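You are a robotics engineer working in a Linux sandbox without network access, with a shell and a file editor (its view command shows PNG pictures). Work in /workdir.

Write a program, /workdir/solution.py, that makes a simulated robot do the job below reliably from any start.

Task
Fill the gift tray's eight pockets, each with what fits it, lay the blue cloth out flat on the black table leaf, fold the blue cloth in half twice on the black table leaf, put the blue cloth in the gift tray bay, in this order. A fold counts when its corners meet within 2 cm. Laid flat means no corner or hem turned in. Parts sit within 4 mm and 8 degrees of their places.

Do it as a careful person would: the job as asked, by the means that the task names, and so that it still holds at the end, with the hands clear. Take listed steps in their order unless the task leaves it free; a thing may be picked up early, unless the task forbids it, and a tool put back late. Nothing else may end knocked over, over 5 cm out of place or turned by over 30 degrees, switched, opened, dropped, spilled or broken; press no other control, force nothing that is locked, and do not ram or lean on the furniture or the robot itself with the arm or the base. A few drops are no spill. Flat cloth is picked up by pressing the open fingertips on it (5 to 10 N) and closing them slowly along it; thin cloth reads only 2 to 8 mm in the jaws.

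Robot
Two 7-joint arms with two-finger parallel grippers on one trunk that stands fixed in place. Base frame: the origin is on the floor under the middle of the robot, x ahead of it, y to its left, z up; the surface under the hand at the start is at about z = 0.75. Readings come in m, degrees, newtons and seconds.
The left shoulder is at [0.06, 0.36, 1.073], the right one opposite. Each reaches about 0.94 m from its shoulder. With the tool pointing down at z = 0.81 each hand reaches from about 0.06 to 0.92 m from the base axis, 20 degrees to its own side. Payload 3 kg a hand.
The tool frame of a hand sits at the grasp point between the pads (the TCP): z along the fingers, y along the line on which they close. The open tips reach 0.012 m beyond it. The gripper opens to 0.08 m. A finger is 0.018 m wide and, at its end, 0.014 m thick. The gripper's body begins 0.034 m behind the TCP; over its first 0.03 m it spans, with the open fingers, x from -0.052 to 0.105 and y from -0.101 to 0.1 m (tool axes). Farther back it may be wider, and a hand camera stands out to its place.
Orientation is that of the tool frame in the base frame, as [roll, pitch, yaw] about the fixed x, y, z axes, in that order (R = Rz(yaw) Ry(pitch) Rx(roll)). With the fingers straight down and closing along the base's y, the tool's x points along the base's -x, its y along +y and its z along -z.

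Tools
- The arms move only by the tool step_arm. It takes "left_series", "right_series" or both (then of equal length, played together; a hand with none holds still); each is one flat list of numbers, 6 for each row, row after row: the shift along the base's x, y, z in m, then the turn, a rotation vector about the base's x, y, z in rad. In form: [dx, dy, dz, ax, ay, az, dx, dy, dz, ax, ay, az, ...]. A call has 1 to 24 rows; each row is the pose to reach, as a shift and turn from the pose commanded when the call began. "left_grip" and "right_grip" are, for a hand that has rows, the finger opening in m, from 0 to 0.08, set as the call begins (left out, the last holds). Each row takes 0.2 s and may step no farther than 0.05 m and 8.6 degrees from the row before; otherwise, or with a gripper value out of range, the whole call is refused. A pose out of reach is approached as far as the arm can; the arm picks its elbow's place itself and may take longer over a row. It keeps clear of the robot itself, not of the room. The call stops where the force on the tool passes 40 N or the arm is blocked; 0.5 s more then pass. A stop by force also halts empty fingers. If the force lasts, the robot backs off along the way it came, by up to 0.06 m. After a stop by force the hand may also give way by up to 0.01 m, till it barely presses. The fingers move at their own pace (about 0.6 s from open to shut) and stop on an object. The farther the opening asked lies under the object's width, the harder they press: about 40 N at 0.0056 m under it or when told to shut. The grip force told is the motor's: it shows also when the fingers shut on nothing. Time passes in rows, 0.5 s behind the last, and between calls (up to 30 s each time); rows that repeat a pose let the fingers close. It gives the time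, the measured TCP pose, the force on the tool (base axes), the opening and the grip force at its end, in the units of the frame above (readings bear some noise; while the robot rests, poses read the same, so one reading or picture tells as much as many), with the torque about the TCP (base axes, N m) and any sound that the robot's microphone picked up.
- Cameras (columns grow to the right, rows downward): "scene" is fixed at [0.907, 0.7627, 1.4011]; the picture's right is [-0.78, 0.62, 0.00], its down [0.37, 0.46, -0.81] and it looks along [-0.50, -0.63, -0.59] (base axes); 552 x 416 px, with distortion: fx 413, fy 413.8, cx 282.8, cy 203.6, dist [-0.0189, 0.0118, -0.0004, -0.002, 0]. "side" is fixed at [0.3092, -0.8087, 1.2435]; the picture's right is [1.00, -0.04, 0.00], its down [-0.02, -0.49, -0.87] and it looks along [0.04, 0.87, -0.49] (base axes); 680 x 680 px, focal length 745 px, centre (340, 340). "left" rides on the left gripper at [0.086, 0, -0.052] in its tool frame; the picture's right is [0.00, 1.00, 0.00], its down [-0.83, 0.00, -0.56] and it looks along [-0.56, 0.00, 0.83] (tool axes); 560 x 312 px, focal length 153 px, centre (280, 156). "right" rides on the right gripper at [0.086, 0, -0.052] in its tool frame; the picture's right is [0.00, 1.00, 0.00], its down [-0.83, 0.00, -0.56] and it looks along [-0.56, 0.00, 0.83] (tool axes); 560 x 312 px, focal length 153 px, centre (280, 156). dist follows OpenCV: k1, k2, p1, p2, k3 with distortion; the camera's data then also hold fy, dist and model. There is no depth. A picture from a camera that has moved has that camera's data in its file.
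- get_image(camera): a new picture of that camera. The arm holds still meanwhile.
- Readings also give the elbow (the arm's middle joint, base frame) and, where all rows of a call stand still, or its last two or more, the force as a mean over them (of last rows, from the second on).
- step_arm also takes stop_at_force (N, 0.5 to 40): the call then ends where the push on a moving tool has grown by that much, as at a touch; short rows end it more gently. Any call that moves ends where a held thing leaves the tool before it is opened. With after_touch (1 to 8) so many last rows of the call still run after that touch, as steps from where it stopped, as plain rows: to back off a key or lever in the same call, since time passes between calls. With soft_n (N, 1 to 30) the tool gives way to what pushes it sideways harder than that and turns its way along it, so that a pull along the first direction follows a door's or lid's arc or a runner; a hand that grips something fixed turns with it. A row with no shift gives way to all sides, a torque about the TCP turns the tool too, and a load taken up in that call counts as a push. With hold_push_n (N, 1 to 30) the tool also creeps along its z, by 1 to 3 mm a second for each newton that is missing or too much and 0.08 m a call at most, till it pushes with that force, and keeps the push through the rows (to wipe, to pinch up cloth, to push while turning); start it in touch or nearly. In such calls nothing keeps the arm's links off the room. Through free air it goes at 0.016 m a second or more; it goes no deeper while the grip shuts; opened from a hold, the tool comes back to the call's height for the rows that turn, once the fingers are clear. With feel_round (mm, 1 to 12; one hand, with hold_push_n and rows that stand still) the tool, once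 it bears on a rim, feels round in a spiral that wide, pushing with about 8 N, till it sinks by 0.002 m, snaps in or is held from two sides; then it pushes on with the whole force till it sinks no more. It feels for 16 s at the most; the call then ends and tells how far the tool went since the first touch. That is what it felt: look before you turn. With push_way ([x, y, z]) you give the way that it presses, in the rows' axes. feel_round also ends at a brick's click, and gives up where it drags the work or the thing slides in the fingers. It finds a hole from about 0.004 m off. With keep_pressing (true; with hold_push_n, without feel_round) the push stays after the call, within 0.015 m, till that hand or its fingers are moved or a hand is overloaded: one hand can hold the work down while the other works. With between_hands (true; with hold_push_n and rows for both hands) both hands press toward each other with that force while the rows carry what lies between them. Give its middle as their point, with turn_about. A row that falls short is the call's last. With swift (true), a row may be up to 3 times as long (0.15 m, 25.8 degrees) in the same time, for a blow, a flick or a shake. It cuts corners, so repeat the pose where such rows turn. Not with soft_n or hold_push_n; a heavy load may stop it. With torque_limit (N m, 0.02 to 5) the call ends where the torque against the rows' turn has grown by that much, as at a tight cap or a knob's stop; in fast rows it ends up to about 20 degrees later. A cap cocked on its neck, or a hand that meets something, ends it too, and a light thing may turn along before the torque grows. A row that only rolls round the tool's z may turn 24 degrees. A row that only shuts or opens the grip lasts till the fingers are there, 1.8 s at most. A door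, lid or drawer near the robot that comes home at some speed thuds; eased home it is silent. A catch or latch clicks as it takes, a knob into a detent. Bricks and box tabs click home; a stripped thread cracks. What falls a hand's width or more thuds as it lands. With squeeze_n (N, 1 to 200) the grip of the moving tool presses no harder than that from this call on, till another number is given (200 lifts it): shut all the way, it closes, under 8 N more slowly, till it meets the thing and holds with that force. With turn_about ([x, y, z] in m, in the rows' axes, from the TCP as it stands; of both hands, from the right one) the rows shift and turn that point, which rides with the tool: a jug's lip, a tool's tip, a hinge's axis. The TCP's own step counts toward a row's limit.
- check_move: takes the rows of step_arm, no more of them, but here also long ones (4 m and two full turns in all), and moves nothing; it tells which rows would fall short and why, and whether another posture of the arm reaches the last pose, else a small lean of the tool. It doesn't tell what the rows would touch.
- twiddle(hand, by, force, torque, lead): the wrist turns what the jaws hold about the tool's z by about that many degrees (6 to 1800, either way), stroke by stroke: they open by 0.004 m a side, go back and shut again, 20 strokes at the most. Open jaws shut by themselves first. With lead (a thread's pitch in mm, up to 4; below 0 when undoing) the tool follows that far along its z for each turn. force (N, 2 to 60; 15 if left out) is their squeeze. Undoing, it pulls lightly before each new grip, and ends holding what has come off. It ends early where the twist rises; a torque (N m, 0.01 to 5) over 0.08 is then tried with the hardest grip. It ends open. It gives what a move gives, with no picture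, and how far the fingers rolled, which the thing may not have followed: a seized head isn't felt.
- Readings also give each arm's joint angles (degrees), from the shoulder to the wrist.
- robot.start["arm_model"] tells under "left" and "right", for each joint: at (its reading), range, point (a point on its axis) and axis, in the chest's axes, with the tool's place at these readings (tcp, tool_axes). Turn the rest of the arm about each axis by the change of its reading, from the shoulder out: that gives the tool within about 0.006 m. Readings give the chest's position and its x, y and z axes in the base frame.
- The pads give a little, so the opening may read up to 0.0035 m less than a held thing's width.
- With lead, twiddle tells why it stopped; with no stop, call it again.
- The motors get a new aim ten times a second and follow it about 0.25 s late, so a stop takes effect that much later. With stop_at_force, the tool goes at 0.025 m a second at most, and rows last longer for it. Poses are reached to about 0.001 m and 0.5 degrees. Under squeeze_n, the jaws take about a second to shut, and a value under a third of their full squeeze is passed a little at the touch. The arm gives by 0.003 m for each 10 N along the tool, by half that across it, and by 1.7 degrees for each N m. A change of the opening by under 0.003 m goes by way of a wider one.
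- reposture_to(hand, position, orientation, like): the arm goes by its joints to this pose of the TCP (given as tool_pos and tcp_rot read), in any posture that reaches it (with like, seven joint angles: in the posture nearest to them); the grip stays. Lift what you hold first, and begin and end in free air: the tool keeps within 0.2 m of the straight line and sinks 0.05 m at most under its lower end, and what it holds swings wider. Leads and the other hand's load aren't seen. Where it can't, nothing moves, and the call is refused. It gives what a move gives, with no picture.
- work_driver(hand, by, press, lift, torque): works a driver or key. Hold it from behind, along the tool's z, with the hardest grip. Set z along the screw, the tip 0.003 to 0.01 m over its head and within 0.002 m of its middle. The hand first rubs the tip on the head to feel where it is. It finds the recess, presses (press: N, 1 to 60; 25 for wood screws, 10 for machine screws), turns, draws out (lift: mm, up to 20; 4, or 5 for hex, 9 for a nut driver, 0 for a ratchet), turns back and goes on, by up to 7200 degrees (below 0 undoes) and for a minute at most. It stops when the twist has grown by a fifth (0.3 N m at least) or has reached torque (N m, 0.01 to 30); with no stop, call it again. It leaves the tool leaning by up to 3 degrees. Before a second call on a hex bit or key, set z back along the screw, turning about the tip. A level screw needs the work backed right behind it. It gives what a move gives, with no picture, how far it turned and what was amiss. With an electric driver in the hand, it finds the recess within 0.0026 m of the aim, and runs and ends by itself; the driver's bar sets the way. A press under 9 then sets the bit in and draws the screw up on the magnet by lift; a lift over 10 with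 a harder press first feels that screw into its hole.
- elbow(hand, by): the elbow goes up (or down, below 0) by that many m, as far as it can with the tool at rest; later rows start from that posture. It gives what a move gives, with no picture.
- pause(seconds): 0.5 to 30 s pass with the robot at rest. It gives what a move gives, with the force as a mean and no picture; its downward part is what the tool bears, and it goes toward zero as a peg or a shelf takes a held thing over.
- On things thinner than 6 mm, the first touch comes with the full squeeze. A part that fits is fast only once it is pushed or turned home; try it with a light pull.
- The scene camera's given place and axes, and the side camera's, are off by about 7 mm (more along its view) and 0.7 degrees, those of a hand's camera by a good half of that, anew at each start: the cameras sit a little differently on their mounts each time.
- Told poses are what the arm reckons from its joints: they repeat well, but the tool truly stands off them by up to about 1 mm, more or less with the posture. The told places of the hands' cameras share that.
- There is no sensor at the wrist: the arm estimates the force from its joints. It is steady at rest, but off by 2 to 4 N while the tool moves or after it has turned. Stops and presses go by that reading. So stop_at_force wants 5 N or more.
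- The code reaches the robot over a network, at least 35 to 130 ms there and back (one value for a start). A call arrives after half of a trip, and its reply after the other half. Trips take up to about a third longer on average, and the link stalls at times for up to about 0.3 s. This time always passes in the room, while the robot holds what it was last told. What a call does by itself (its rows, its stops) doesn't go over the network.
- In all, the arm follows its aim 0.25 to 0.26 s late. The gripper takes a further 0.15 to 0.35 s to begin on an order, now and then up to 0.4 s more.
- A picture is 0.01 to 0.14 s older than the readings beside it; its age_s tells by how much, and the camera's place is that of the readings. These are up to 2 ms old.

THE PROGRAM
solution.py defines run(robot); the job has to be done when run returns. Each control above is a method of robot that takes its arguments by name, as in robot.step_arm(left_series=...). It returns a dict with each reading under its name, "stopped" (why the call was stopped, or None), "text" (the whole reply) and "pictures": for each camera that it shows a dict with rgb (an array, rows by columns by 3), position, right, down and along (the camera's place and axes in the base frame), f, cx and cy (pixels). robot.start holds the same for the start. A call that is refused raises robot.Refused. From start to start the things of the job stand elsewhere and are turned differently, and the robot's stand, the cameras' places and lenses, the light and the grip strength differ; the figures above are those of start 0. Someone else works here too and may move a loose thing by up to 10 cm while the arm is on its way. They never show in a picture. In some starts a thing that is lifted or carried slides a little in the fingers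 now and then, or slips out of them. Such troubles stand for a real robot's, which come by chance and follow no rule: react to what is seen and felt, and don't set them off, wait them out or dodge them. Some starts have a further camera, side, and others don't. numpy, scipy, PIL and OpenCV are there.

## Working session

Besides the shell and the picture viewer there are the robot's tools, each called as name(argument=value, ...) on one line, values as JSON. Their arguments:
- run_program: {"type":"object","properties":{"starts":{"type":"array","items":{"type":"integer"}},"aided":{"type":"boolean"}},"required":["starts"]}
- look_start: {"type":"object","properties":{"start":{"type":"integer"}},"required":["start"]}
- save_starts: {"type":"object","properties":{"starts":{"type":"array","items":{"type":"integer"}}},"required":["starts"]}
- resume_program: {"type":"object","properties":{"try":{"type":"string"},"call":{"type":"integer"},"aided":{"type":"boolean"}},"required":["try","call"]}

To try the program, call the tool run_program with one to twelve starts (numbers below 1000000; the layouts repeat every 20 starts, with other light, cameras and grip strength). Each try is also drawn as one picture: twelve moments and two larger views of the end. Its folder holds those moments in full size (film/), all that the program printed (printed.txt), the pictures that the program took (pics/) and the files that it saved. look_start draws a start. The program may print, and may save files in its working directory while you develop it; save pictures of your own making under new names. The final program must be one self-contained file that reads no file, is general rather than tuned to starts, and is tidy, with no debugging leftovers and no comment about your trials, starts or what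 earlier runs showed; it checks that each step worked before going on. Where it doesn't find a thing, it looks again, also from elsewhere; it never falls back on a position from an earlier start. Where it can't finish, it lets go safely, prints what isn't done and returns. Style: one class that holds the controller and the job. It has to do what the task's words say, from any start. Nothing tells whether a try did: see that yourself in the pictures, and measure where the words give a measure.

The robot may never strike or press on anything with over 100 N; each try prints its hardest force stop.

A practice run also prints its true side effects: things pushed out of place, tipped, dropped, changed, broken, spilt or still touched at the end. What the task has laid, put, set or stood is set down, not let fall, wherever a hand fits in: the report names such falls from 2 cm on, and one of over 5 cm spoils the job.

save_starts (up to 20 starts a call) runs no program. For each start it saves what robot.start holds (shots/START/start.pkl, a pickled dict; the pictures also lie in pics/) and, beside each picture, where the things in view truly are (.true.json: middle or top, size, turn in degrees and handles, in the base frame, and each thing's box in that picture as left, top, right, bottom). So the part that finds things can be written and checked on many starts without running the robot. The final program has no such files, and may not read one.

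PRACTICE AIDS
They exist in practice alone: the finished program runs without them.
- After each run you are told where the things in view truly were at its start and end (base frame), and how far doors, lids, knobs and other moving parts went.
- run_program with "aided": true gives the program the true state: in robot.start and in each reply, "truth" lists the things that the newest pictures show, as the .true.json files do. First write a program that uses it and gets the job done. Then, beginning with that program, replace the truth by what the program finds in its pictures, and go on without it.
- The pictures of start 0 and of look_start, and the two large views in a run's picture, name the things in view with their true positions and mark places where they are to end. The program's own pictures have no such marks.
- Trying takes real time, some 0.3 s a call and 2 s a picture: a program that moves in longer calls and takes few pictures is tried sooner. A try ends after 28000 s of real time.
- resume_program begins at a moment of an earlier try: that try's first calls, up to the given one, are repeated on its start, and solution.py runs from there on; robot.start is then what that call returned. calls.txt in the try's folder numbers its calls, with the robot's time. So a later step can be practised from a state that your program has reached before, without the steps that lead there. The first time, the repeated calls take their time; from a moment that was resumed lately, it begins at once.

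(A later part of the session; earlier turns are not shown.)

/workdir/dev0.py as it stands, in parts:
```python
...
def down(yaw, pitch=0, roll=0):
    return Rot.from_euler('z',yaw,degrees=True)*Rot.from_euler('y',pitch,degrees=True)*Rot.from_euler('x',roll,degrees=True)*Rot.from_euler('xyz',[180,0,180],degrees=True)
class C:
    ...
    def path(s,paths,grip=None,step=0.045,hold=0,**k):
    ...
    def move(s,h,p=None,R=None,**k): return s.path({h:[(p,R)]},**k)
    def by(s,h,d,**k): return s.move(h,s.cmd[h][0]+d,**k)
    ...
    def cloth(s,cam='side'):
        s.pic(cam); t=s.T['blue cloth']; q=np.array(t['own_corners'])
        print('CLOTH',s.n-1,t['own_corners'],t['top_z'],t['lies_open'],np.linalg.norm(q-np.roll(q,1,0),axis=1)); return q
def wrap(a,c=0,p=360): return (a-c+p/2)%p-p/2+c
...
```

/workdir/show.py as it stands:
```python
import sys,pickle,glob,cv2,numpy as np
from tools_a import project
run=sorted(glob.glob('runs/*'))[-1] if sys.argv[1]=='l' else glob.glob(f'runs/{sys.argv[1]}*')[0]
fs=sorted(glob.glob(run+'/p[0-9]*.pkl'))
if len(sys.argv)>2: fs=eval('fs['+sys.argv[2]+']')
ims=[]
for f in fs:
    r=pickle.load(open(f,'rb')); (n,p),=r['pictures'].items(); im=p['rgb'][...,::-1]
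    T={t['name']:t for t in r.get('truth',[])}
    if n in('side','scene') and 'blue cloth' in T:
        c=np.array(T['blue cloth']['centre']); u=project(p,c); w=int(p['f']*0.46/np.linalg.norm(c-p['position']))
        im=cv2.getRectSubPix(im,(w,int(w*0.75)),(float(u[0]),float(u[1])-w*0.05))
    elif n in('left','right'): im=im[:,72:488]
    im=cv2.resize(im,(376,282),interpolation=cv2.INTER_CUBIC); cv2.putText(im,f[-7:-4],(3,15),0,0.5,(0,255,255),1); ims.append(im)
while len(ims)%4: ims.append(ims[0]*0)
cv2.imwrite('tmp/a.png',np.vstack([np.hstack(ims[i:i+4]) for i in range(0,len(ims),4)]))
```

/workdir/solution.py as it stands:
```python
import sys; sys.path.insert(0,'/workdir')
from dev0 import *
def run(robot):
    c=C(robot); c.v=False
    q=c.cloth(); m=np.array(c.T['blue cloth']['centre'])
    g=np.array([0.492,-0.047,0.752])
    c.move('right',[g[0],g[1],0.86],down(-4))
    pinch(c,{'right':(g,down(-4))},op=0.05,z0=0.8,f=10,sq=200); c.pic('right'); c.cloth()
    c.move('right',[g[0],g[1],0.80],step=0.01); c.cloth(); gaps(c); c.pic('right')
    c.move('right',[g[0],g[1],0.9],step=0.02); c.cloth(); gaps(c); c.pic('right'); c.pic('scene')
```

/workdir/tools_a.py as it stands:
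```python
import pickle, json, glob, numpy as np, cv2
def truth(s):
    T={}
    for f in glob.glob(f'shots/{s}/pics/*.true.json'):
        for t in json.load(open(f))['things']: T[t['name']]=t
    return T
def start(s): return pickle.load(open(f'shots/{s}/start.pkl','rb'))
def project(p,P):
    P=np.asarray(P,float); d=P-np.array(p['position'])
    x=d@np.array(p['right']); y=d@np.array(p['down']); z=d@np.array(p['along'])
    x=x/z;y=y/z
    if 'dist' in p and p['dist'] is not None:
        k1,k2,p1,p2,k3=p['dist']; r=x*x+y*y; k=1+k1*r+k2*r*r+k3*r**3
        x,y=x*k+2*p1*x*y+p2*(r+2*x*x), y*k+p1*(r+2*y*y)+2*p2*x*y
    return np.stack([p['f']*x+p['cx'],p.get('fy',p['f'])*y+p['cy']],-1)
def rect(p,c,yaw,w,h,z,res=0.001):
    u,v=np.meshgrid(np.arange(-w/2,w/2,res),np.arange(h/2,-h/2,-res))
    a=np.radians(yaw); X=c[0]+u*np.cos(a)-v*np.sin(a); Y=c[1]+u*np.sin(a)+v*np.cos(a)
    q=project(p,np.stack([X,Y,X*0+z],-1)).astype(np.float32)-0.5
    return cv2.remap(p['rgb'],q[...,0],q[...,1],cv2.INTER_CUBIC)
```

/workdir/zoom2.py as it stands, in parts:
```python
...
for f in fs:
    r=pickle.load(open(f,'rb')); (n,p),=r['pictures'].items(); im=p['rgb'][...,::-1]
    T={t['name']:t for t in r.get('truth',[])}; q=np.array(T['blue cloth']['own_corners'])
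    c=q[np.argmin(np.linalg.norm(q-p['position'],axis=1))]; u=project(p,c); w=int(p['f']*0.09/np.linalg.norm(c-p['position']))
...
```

View /workdir/tmp/a.png

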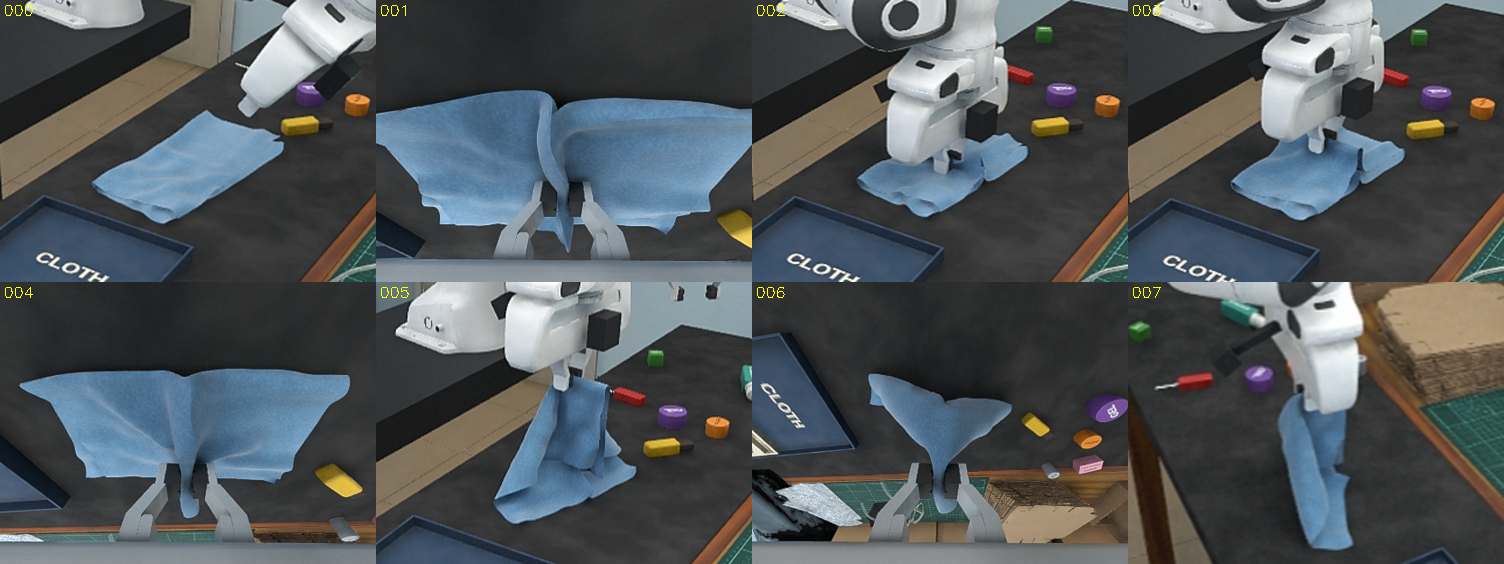

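```bash
cd /workdir && sed -i 's/op=0.05,z0=0.8,f=10,sq=200/op=0.075,z0=0.8,f=10,sq=6/' solution.py
```

```text
(no output)
```

resume_program(try="017_start12", call=87, aided=true)

```text
start 12: the program ran to its end; ended at 159 s after 14 calls; force stops 0; side effects: kit cloth is still touched; picture: runs/020_start12/film.png
truly, at the start (base frame, m): gift tray middle [0.501, -0.36, 0.758], turned 4.0 degrees; cleaner bottle middle [0.574, 0.398, 0.763], turned -68.0 degrees; mini driver middle [0.422, 0.249, 0.758], turned 171.0 degrees; lens brush middle [0.559, 0.121, 0.759], turned 51.0 degrees; gel pot middle [0.525, 0.209, 0.761], turned -134.0 degrees; pad pot middle [0.589, 0.215, 0.76], turned 103.0 degrees; screw vial middle [0.674, 0.18, 0.763], turned -15.0 degrees; hook box middle [0.663, 0.254, 0.759], turned 111.0 degrees; wax cube middle [0.402, 0.418, 0.761], turned 31.0 degrees; blue cloth middle [0.502, -0.055, 0.764], its own corners [[0.474, 0.041, 0.751], [0.483, -0.073, 0.752], [0.484, -0.156, 0.751], [0.592, 0.008, 0.751]], 34% lying open; black table leaf top [0.518, 0.0, 0.75], turned -90.0 degrees; gift tray bay top [0.497, -0.301, 0.753], turned 4.0 degrees; left temple arm middle [0.75, -0.159, 0.779], turned to -0.0 degrees (shut 85.0, open 0.0); corner tab middle [0.754, 0.212, 0.805], turned to 0.0 degrees (shut 0.0, open 90.0); lid ear middle [0.762, 0.256, 0.804], turned to 0.0 degrees (shut 0.0, open 90.0); box near end wall middle [0.746, 0.166, 0.806], turned to 3.0 degrees (shut 0.0, open 90.0)
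truly, at the end (base frame, m): gift tray middle [0.501, -0.36, 0.758], turned 4.0 degrees; cleaner bottle middle [0.574, 0.398, 0.763], turned -68.0 degrees; mini driver middle [0.422, 0.249, 0.758], turned 171.0 degrees; lens brush middle [0.559, 0.121, 0.759], turned 51.0 degrees; gel pot middle [0.525, 0.209, 0.761], turned -134.0 degrees; pad pot middle [0.589, 0.215, 0.76], turned 103.0 degrees; screw vial middle [0.674, 0.18, 0.763], turned -15.0 degrees; hook box middle [0.663, 0.254, 0.759], turned 111.0 degrees; wax cube middle [0.402, 0.418, 0.761], turned 31.0 degrees; blue cloth middle [0.488, -0.05, 0.849], its own corners [[0.539, -0.046, 0.791], [0.531, -0.066, 0.807], [0.518, -0.072, 0.777], [0.547, -0.049, 0.806]], 8% lying open; black table leaf top [0.518, 0.0, 0.75], turned -90.0 degrees; gift tray bay top [0.497, -0.301, 0.753], turned 4.0 degrees; lid ear middle [0.761, 0.254, 0.802], turned to 0.0 degrees (shut 0.0, open 90.0); lid ear middle [0.762, 0.256, 0.804], turned to 0.0 degrees (shut 0.0, open 90.0); lid ear middle [0.746, 0.416, 0.814], turned to 90.0 degrees (shut 0.0, open 90.0); corner tab middle [0.754, 0.212, 0.805], turned to 0.0 degrees (shut 0.0, open 90.0)
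truly, parts that move: left temple arm turns from 85 (shut) to 0 (open) degrees: -0 at the start, -0 to -0 on the way, -0 at the end; corner tab turns from 0 (shut) to 90 (open) degrees: 0 at the start, 0 to 0 on the way, 0 at the end; lid ear turns from 0 (shut) to 90 (open) degrees: 0 at the start, 0 to 0 on the way, 0 at the end; box near end wall turns from 0 (shut) to 90 (open) degrees: 3 at the start, 3 to 3 on the way, 3 at the end; corner tab turns from 0 (shut) to 90 (open) degrees: 0 at the start, 0 to 0 on the way, 0 at the end; corner tab turns from 0 (shut) to 90 (open) degrees: 5 at the start, 0 to 5 on the way, 0 at the end; lid ear turns from 0 (shut) to 90 (open) degrees: 0 at the start, 0 to 0 on the way, 0 at the end; lid ear turns from 0 (shut) to 90 (open) degrees: 90 at the start, 90 to 90 on the way, 90 at the end
CLOTH 0 [[0.538, 0.085, 0.751], [0.533, -0.159, 0.751], [0.53, -0.181, 0.756], [0.555, 0.057, 0.759]] 0.764 0.52 [0.0337 0.2441 0.0228 0.2393]
PINCH 0.075 10 0 6 [(0.0108, 8.6, 0.7639)] 5.9
CLOTH 2 [[0.536, 0.055, 0.751], [0.539, -0.126, 0.751], [0.536, -0.148, 0.756], [0.554, 0.029, 0.76]] 0.78 0.39 [0.0329 0.181  0.0228 0.178 ]
CLOTH 3 [[0.545, 0.035, 0.752], [0.537, -0.12, 0.751], [0.536, -0.143, 0.755], [0.557, 0.014, 0.759]] 0.812 0.35 [0.0252 0.1552 0.0234 0.1584]
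GAPS [(0.0028, 5.8, [1.0, -0.2, -0.5]), (0.0403, 0.1, [0.8, 1.8, -0.2])] None
CLOTH 5 [[0.539, -0.044, 0.791], [0.531, -0.066, 0.807], [0.518, -0.073, 0.778], [0.548, -0.045, 0.806]] 0.915 0.08 [0.0175 0.0284 0.0325 0.0497]
GAPS [(0.0028, 6.1, [0.1, -0.2, -1.1]), (0.0403, 0.0, [1.3, 0.1, -0.6])] None
```

```bash
cd /workdir && python3 show.py l
```

```text
(no output)
```

View /workdir/tmp/a.png

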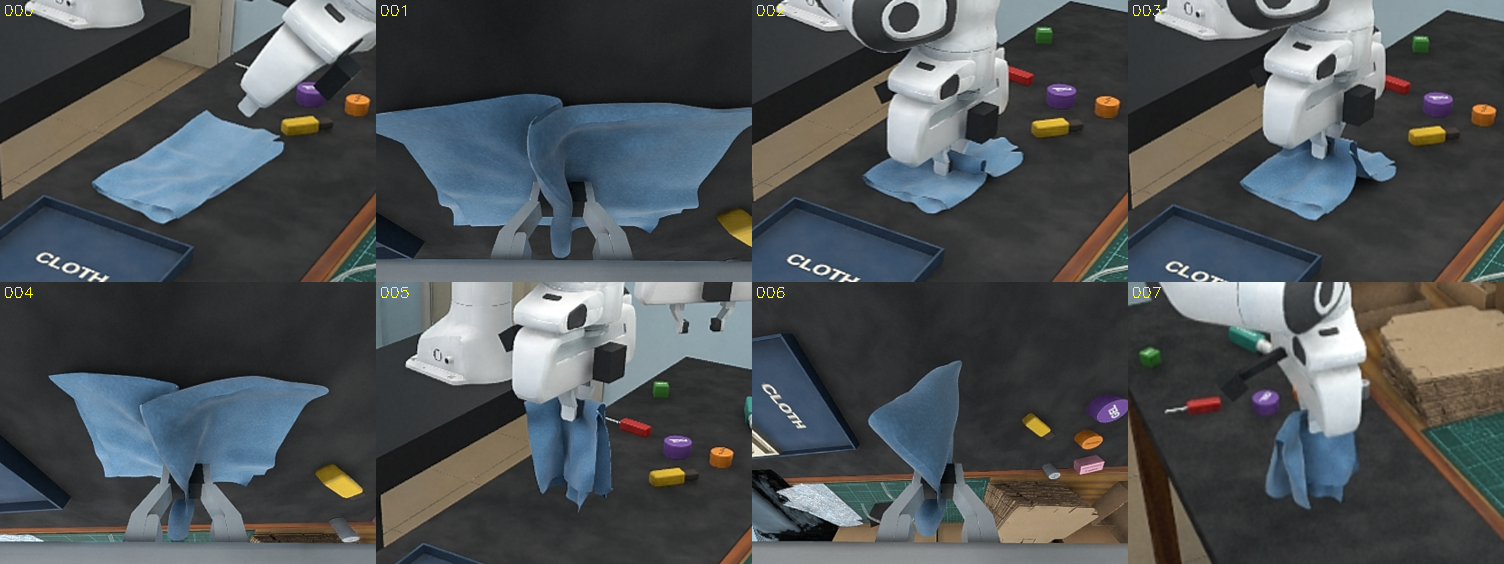

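```bash
cd /workdir && python3 -c "import mujoco" ; cat > tmp/c0.py <<'EOF'
import sys; sys.path.insert(0,'.')
from tools_a import *
ims=[]
for s in range(20):
    T=truth(s); S=start(s); t=T['blue cloth']; q=np.array(t['own_corners']); c=np.array(t['centre'])
    d=q-c
    print(s,np.round(d*1000).astype(int).tolist(),t['top_z'],t['lies_open'],np.round(np.linalg.norm(q-np.roll(q,-1,0),axis=1),3), 'leaf',np.round(c[:2]-T['black table leaf']['top'][:2],3))
    best=None
    for n,p in S['pictures'].items():
        u=project(p,c); h,w=p['rgb'].shape[:2]
        if not(30<u[0]<w-30 and 30<u[1]<h-30) or (n in('left','right') and u[1]>200): continue
        sc=p['f']/np.linalg.norm(c-p['position'])
        if best is None or sc>best[0]: best=(sc,n,p,u)
    sc,n,p,u=best; w=int(sc*0.3)
    im=cv2.resize(cv2.getRectSubPix(p['rgb'][...,::-1].copy(),(w,w),tuple(map(float,u))),(300,300),interpolation=cv2.INTER_CUBIC)
    for i,v in enumerate(project(p,q)):
        v=((v-u)*300/w+150).astype(int); cv2.circle(im,tuple(v),2,(0,0,255),-1); cv2.putText(im,str(i),tuple(v+4),0,0.4,(0,0,255),1)
    cv2.putText(im,f'{s} {n}',(3,15),0,0.5,(0,255,255),1); ims.append(im)
cv2.imwrite('tmp/a.png',np.vstack([np.hstack(ims[i:i+5]) for i in range(0,20,5)]))
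EOF
python3 tmp/c0.py
```

```text
0 [[-30, 106, -14], [-24, -8, -15], [28, -114, -14], [66, 70, -14]] 0.803 0.35 [0.114 0.118 0.188 0.103] leaf [-0.026 -0.051]
1 [[-7, 100, -15], [-22, 2, -15], [-52, -51, -13], [39, -4, -16]] 0.799 0.26 [0.099 0.061 0.102 0.114] leaf [-0.057  0.006]
2 [[-33, 101, -14], [-42, -1, -13], [27, -141, -14], [79, 58, -14]] 0.801 0.36 [0.102 0.156 0.206 0.12 ] leaf [-0.043 -0.06 ]
3 [[-53, 87, -7], [-54, -27, -13], [13, -111, -14], [72, 73, 2]] 0.805 0.36 [0.114 0.107 0.194 0.126] leaf [ 0.048 -0.02 ]
4 [[-29, 102, -14], [-23, -16, -13], [-49, -75, -13], [37, -8, -14]] 0.803 0.3 [0.118 0.064 0.109 0.128] leaf [-0.021 -0.037]
5 [[-24, 94, -13], [-17, -10, -14], [45, -127, -13], [69, 81, -13]] 0.797 0.39 [0.104 0.132 0.209 0.094] leaf [-0.008 -0.028]
6 [[-59, 92, -15], [-25, -22, -14], [-4, -65, 8], [42, 83, -15]] 0.806 0.31 [0.119 0.053 0.157 0.101] leaf [ 0.034 -0.024]
7 [[-39, 90, -15], [-44, -16, -14], [-24, -112, -15], [56, 39, -15]] 0.802 0.33 [0.106 0.098 0.171 0.108] leaf [-0.032  0.013]
8 [[-72, 94, 4], [-33, -9, -14], [-17, -118, -15], [93, 58, -15]] 0.804 0.37 [0.112 0.11  0.208 0.17 ] leaf [-0.024 -0.004]
9 [[1, 97, -16], [-22, -3, -16], [-46, -49, -16], [40, 6, -17]] 0.802 0.25 [0.103 0.052 0.102 0.099] leaf [ 0.    -0.049]
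10 [[-15, 104, -17], [-29, -7, -16], [-50, -72, -7], [55, 11, -17]] 0.801 0.28 [0.112 0.069 0.134 0.116] leaf [-0.033 -0.032]
11 [[-28, 92, -12], [-11, -12, -13], [-20, -109, -12], [77, 78, -12]] 0.797 0.35 [0.105 0.097 0.211 0.106] leaf [-0.044 -0.057]
12 [[-28, 96, -13], [-19, -18, -12], [-18, -101, -13], [90, 63, -13]] 0.802 0.34 [0.114 0.083 0.196 0.123] leaf [-0.016 -0.055]
13 [[-47, 90, -6], [-7, 3, -12], [96, -98, -13], [27, 92, -9]] 0.795 0.36 [0.096 0.144 0.202 0.074] leaf [ 0.049 -0.064]
14 [[-58, 78, -16], [-19, -10, -16], [70, -94, -16], [33, 104, -16]] 0.81 0.37 [0.096 0.122 0.201 0.095] leaf [-0.041 -0.046]
15 [[-26, 87, -13], [-16, -16, -13], [2, -109, -13], [79, 88, -13]] 0.797 0.38 [0.103 0.095 0.212 0.105] leaf [-0.032 -0.026]
16 [[-36, 92, -13], [-15, -12, -13], [-11, -102, -9], [76, 72, -13]] 0.797 0.33 [0.106 0.09  0.195 0.114] leaf [-0.015 -0.04 ]
17 [[-38, 93, -15], [-14, -9, -16], [19, -111, -15], [66, 74, -14]] 0.805 0.35 [0.105 0.107 0.191 0.106] leaf [-0.069 -0.014]
18 [[-8, 87, -13], [-12, -4, -13], [11, -123, -13], [65, 75, -13]] 0.798 0.35 [0.091 0.121 0.205 0.074] leaf [ 0.007 -0.029]
19 [[-24, 94, -13], [-17, -10, -14], [47, -126, -13], [69, 81, -13]] 0.796 0.39 [0.104 0.132 0.208 0.094] leaf [-0.008 -0.028]
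```

View /workdir/tmp/a.png

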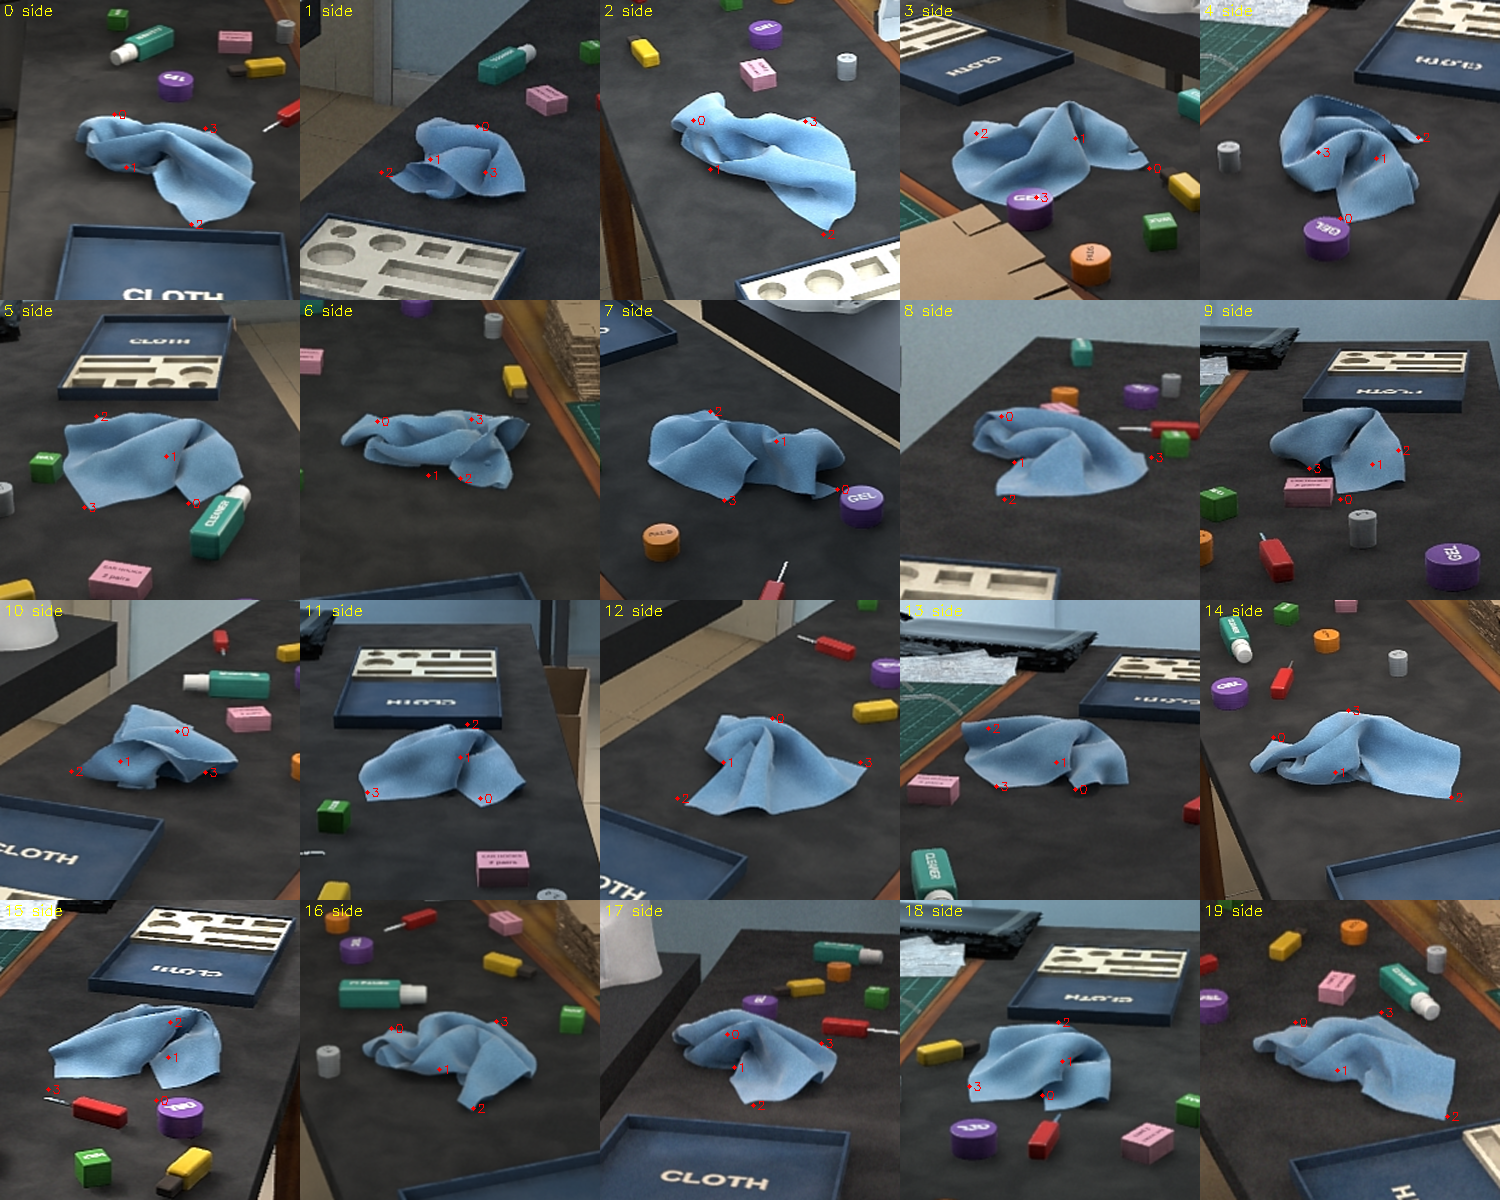

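```bash
cd /workdir && cat runs/017_start12/printed.txt; cat > tmp/c1.py <<'EOF'
import sys; sys.path.insert(0,'.')
from tools_a import *
ims=[]
for f in sys.argv[1:]:
    r=pickle.load(open(glob.glob(f'runs/{f.split("/")[0]}*/p{int(f.split("/")[1]):03d}.pkl')[0],'rb')); (n,p),=r['pictures'].items()
    T={t['name']:t for t in r['truth']}; c=np.array(T['blue cloth']['centre'])
    if n in('left','right'): ims.append(rect(p,c,-90,0.34,0.34,0.752,0.0005)[:680,:680,::-1])
    else:
        u=project(p,c); w=int(p['f']*0.36/np.linalg.norm(c-p['position']))
        ims.append(cv2.resize(cv2.getRectSubPix(p['rgb'][...,::-1].copy(),(w,w),tuple(map(float,u))),(680,680),interpolation=cv2.INTER_CUBIC))
cv2.imwrite('tmp/a.png',np.hstack(ims))
EOF
python3 tmp/c1.py 017/5 017/4
```

```text
CLOTH 0 [[0.614, 0.084, 0.752], [0.6, -0.156, 0.751], [0.394, -0.166, 0.752], [0.397, 0.067, 0.751]] 0.773 0.88 [0.2177 0.2404 0.2062 0.233 ]
GAPS [(0.0041, 0.0, [3.6, 0.7, 3.9]), (0.0034, 0.0, [-4.7, 1.6, 4.3])] None
CLOTH 1 [[0.614, 0.084, 0.751], [0.617, -0.161, 0.751], [0.366, -0.159, 0.75], [0.39, 0.061, 0.75]] 0.762 0.95 [0.2252 0.245  0.251  0.2213]
CLOTH 2 [[0.614, 0.084, 0.751], [0.611, -0.159, 0.751], [0.378, -0.171, 0.751], [0.39, 0.061, 0.75]] 0.761 0.94 [0.2252 0.243  0.2333 0.2323]
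GAPS [(0.0041, 0.0, [-0.2, 2.7, -0.1]), (0.0035, 0.0, [0.9, 0.4, 1.3])] None
CLOTH 3 [[0.614, 0.084, 0.751], [0.611, -0.159, 0.751], [0.378, -0.171, 0.751], [0.39, 0.061, 0.75]] 0.761 0.94 [0.2252 0.243  0.2333 0.2323]
CLOTH 4 [[0.614, 0.084, 0.751], [0.611, -0.159, 0.751], [0.378, -0.171, 0.751], [0.39, 0.061, 0.75]] 0.761 0.94 [0.2252 0.243  0.2333 0.2323]
CLOTH 5 [[0.614, 0.084, 0.751], [0.611, -0.159, 0.751], [0.378, -0.171, 0.751], [0.39, 0.061, 0.75]] 0.761 0.94 [0.2252 0.243  0.2333 0.2323]
PINCH 0.036 7 0 5 [(0.0024, 5.2, 0.7636), (0.0022, 5.3, 0.7635)] 4.3
GAPS [(0.0024, 5.2, [-1.4, 2.2, 0.1]), (0.0022, 5.6, [0.8, 1.4, -0.3])] None
CLOTH 7 [[0.564, 0.085, 0.776], [0.566, -0.157, 0.787], [0.568, -0.181, 0.782], [0.575, 0.059, 0.757]] 0.898 0.12 [0.034  0.2423 0.0246 0.2414]
GAPS [(0.0024, 5.3, [-0.7, 1.4, -0.2]), (0.0022, 5.5, [1.4, 1.5, 1.3])] None
CLOTH 8 [[0.539, 0.086, 0.752], [0.533, -0.159, 0.751], [0.529, -0.181, 0.756], [0.555, 0.057, 0.759]] 0.779 0.49 [0.0339 0.2451 0.0229 0.2394]
GAPS [(0.0405, 0.0, [-1.0, 1.4, -0.3]), (0.0403, 0.1, [0.6, 1.1, -0.3])] None
GAPS [(0.0405, 0.1, [-1.3, 1.3, -1.2]), (0.0403, 0.0, [-0.5, 0.6, 0.2])] None
CLOTH 10 [[0.538, 0.085, 0.751], [0.533, -0.159, 0.751], [0.53, -0.181, 0.756], [0.555, 0.057, 0.759]] 0.764 0.52 [0.0337 0.2441 0.0228 0.2393]
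CLOTH 11 [[0.538, 0.085, 0.751], [0.533, -0.159, 0.751], [0.53, -0.181, 0.756], [0.555, 0.057, 0.759]] 0.764 0.52 [0.0337 0.2441 0.0228 0.2393]
```

View /workdir/tmp/a.png

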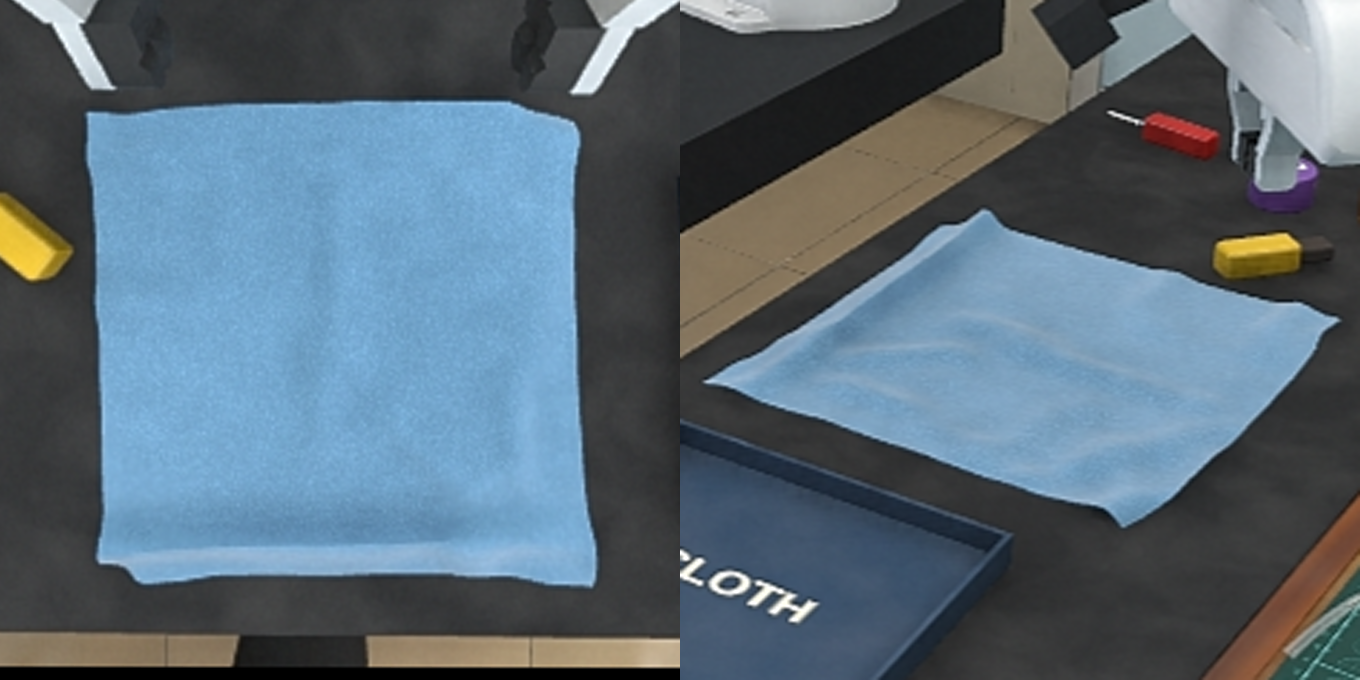

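```bash
cd /workdir && cat > tmp/t0.py <<'EOF'
import sys; sys.path.insert(0,'.')
from tools_a import *
ims=[]
for i in range(6):
    r=pickle.load(open(f'runs/002_start0/p{i:03d}.pkl','rb')); (n,p),=r['pictures'].items()
    print(n,np.round(p['position'],3),np.round(p['along'],2),np.round(p['right'],2))
    ims.append(p['rgb'][...,::-1])
cv2.imwrite('tmp/a.png',np.vstack([np.hstack(ims[:3]),np.hstack(ims[3:])]))
print({k:v for k,v in p.items() if k!='rgb'})
EOF
python3 tmp/t0.py
```

```text
right [ 0.285 -0.308  0.952] [ 0.56  0.   -0.83] [0. 1. 0.]
right [ 0.285 -0.308  0.862] [ 0.56 -0.   -0.83] [ 0.  1. -0.]
right [ 0.357 -0.393  0.862] [ 0.1   0.55 -0.83] [-0.98  0.17  0.  ]
right [ 0.284 -0.308  0.902] [ 0.56  0.   -0.83] [0. 1. 0.]
right [ 0.356 -0.222  0.863] [ 0.1  -0.56 -0.83] [0.99 0.17 0.  ]
right [ 0.428 -0.308  0.972] [ 0.01  0.   -1.  ] [-0.  1.  0.]
{'position': array([ 0.4282, -0.308 ,  0.9718]), 'right': array([-0.0015,  1.    ,  0.0013]), 'down': array([1.    , 0.0014, 0.0056]), 'along': array([ 0.0056,  0.0013, -1.    ]), 'f': 152.9, 'cx': 280.0, 'cy': 156.0, 'age_s': 0.131}
```

View /workdir/tmp/a.png

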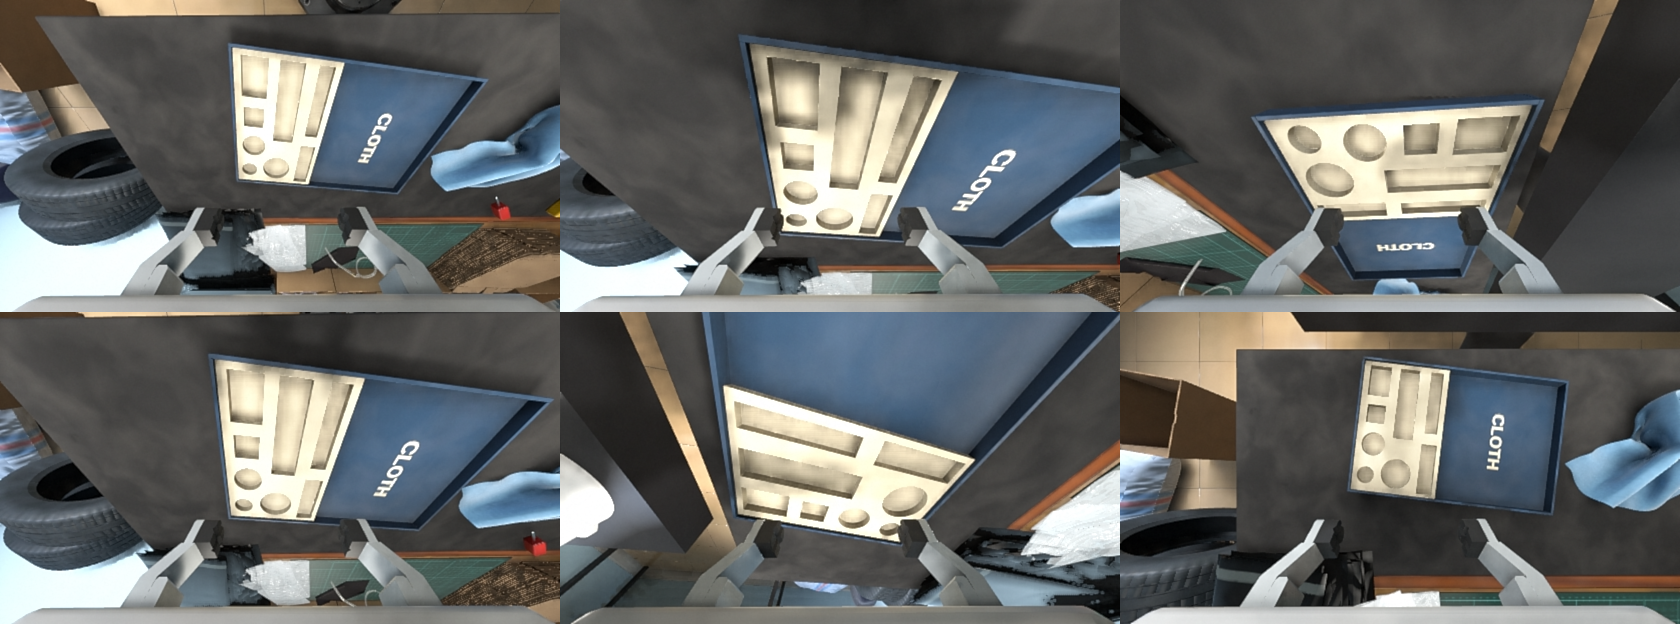

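View /workdir/start0/pics/000_side.png

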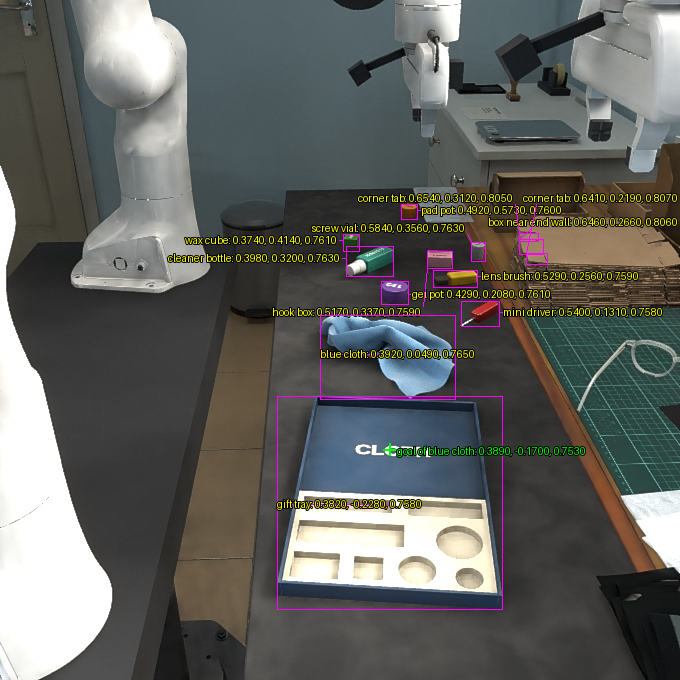

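```bash
cd /workdir && cat > tmp/t1.py <<'EOF'
import sys; sys.path.insert(0,'.')
from tools_a import *
ims=[]
a=np.radians(-7); c=np.array([0.382,-0.228])+(-0.08)*np.array([-np.sin(a),np.cos(a)])
for i in (1,2,4,5):
    r=pickle.load(open(f'runs/002_start0/p{i:03d}.pkl','rb')); (n,p),=r['pictures'].items()
    im=rect(p,c,-7,0.2,0.14,0.764,0.00025)[:560,:800,::-1].copy()
    for x in range(-100,100,10): cv2.line(im,(400+x*4,0),(400+x*4,8),(0,0,255)); cv2.putText(im,str(x),(390+x*4,20),0,0.35,(0,255,255))
    for y in range(-140,-10,10): v=280-(y+80)*4; cv2.line(im,(0,v),(8,v),(0,0,255)); cv2.putText(im,str(y),(0,v-2),0,0.35,(0,255,255))
    ims.append(im)
cv2.imwrite('tmp/a.png',np.vstack([np.hstack(ims[:2]),np.hstack(ims[2:])]))
EOF
python3 tmp/t1.py
```

```text
(no output)
```

View /workdir/tmp/a.png

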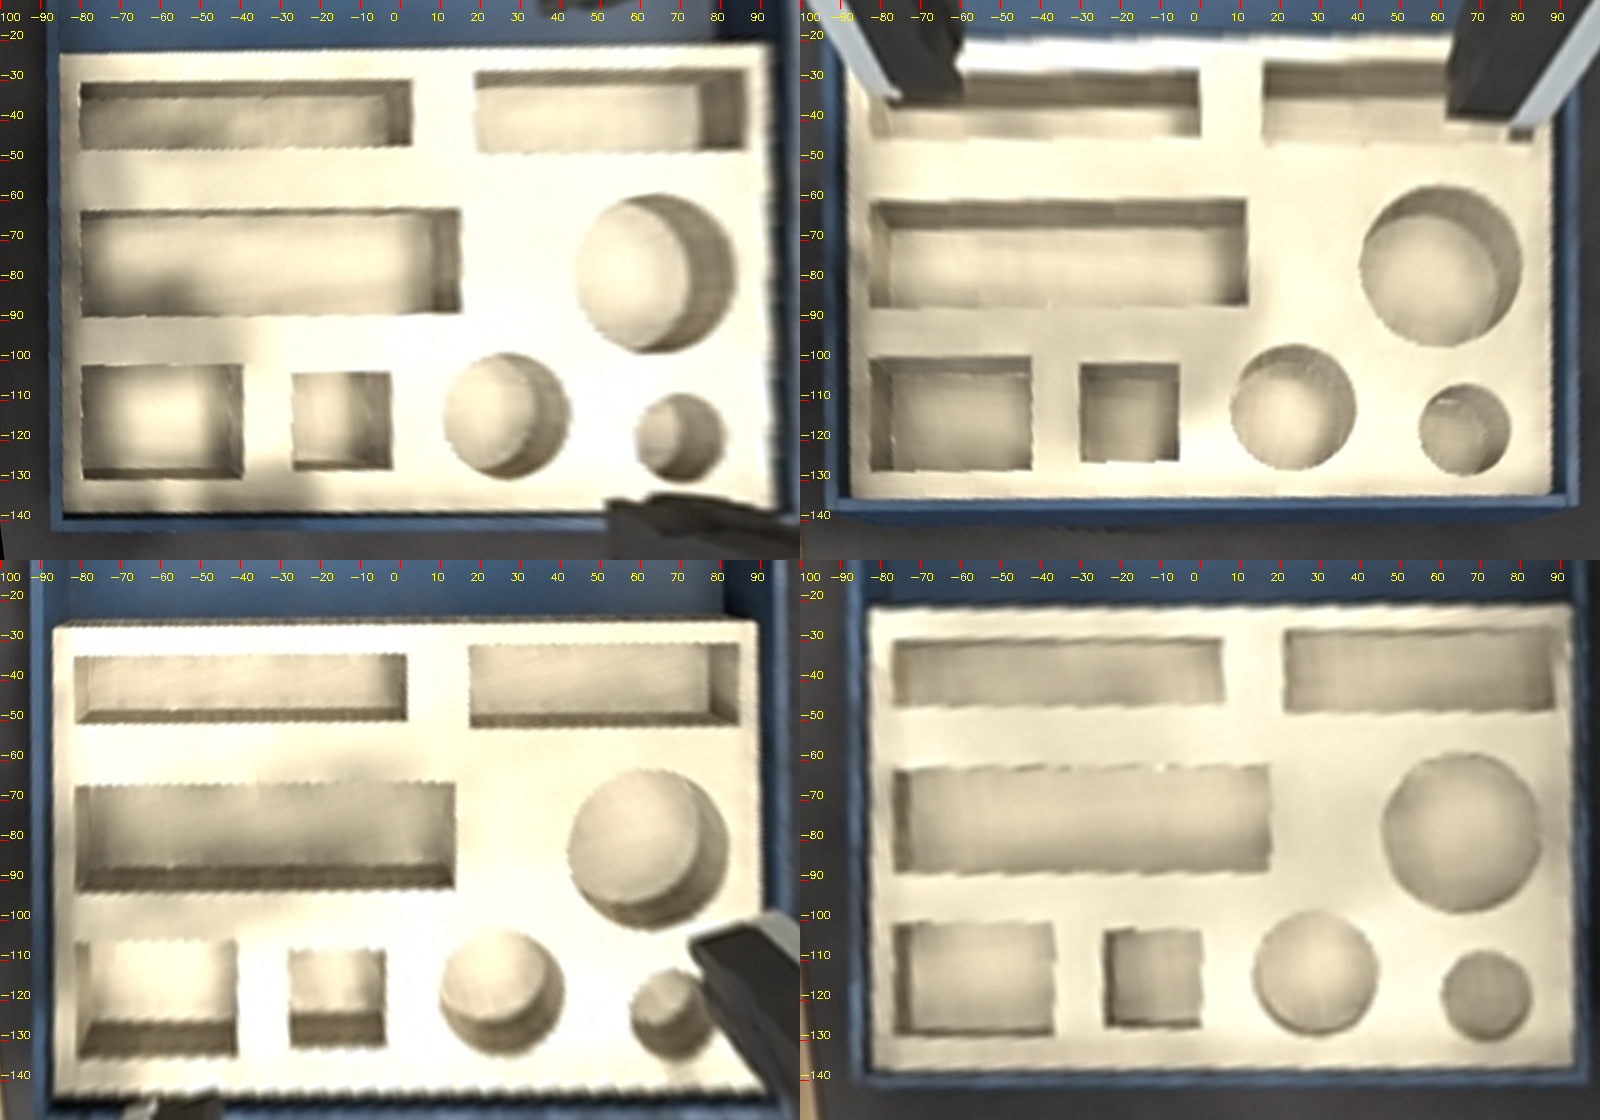

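```bash
cd /workdir && cat > solution.py <<'EOF'
import sys; sys.path.insert(0,'/workdir')
from dev0 import *
P=['cleaner bottle','mini driver','lens brush','gel pot','pad pot','screw vial','hook box','wax cube']
def run(robot):
    c=C(robot); c.v=False; T={t['name']:t for t in robot.start['truth']}; t0=time.time()
    def pic(h): c.pic(h); T.update(c.T)
    c.path({'left':[([0.6,0.27,1.12],down(0,20))],'right':[([0.6,-0.25,1.12],down(0,20))]}); pic('left'); pic('right')
    x=T['black table leaf']['top'][0]+0.1
    c.path({'left':[([x,0.33,1.02],down(0,20))],'right':[([x,-0.05,1.02],down(0,20))]}); pic('left'); pic('right')
    t=T['gift tray']; a=np.radians(t['yaw']); f=np.array(t['centre'][:2])-0.08*np.array([-np.sin(a),np.cos(a)])
    c.move('left',[0.4,0.55,1.0],down(0))
    for yaw,z in((0,0.9),(-85,0.82),(0,0.82),(95,0.82)):
        p=f+0.03*np.array([np.cos(np.radians(yaw)),np.sin(np.radians(yaw))])
        c.move('right',[*p,z],down(yaw)); pic('right')
    c.by('right',Z*0.08)
    m=T['blue cloth']['centre']
    c.move('right',[m[0]+0.1,m[1],0.97],down(0,20)); pic('right')
    for n in sorted(P,key=lambda n:T[n]['centre'][1]):
        p=T[n]['centre']; h='right' if np.hypot(p[0]-0.06,p[1]+0.36)<0.72 else 'left'
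        if h=='left' and c.cmd['right'][0][1]>-0.29: c.move('right',[0.45,-0.3,0.95],down(0))
        if h=='right' and c.cmd['left'][0][1]<0.54: c.move('left',[0.4,0.55,1.0],down(0))
        c.move(h,[p[0],p[1],0.84],down(wrap(T[n]['yaw'],0,180))); pic(h); print(c.n-1,n,h,c.last[h+'_tool_pos'],p,c.last[h+'_joint angles'])
    print('real',time.time()-t0,t0)
EOF
python3 - <<'EOF'
import pickle
S=pickle.load(open('/workdir/shots/0/start.pkl','rb'))
print([j['range'] for j in S['arm_model']['right']['joints']] if 'joints' in S['arm_model']['right'] else S['arm_model']['right'])
EOF
```

```text
{'at': [14.25, -2.52, 4.51, 119.08, 0.22, 63.42, 18.64], 'range': [[-164.0, 164.0], [-99.0, 99.0], [-164.0, 164.0], [6.0, 174.0], [-164.0, 164.0], [-33.0, 179.0], [-209.0, 119.0]], 'point': [[0.06, -0.36, 0.0], [0.06, -0.36, 0.0], [0.0465, -0.3634, 0.3157], [0.1246, -0.3369, 0.3193], [0.4848, -0.2149, 0.2213], [0.4848, -0.2149, 0.2213], [0.5682, -0.1868, 0.1143]], 'axis': [[0.0, 0.0, 1.0], [-0.2462, 0.9692, 0.0], [-0.0426, -0.0108, 0.999], [-0.3215, 0.9469, -0.0035], [0.8474, 0.2861, -0.4473], [-0.3198, 0.9475, 0.0001], [0.0001, 0.0001, -1.0]], 'slides': [False, False, False, False, False, False, False], 'tcp': [0.5682, -0.1868, 0.0143], 'tool_axes': [[-1.0, -0.0002, 0.0], [-0.0002, 1.0, 0.0001], [0.0001, 0.0001, -1.0]]}
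```

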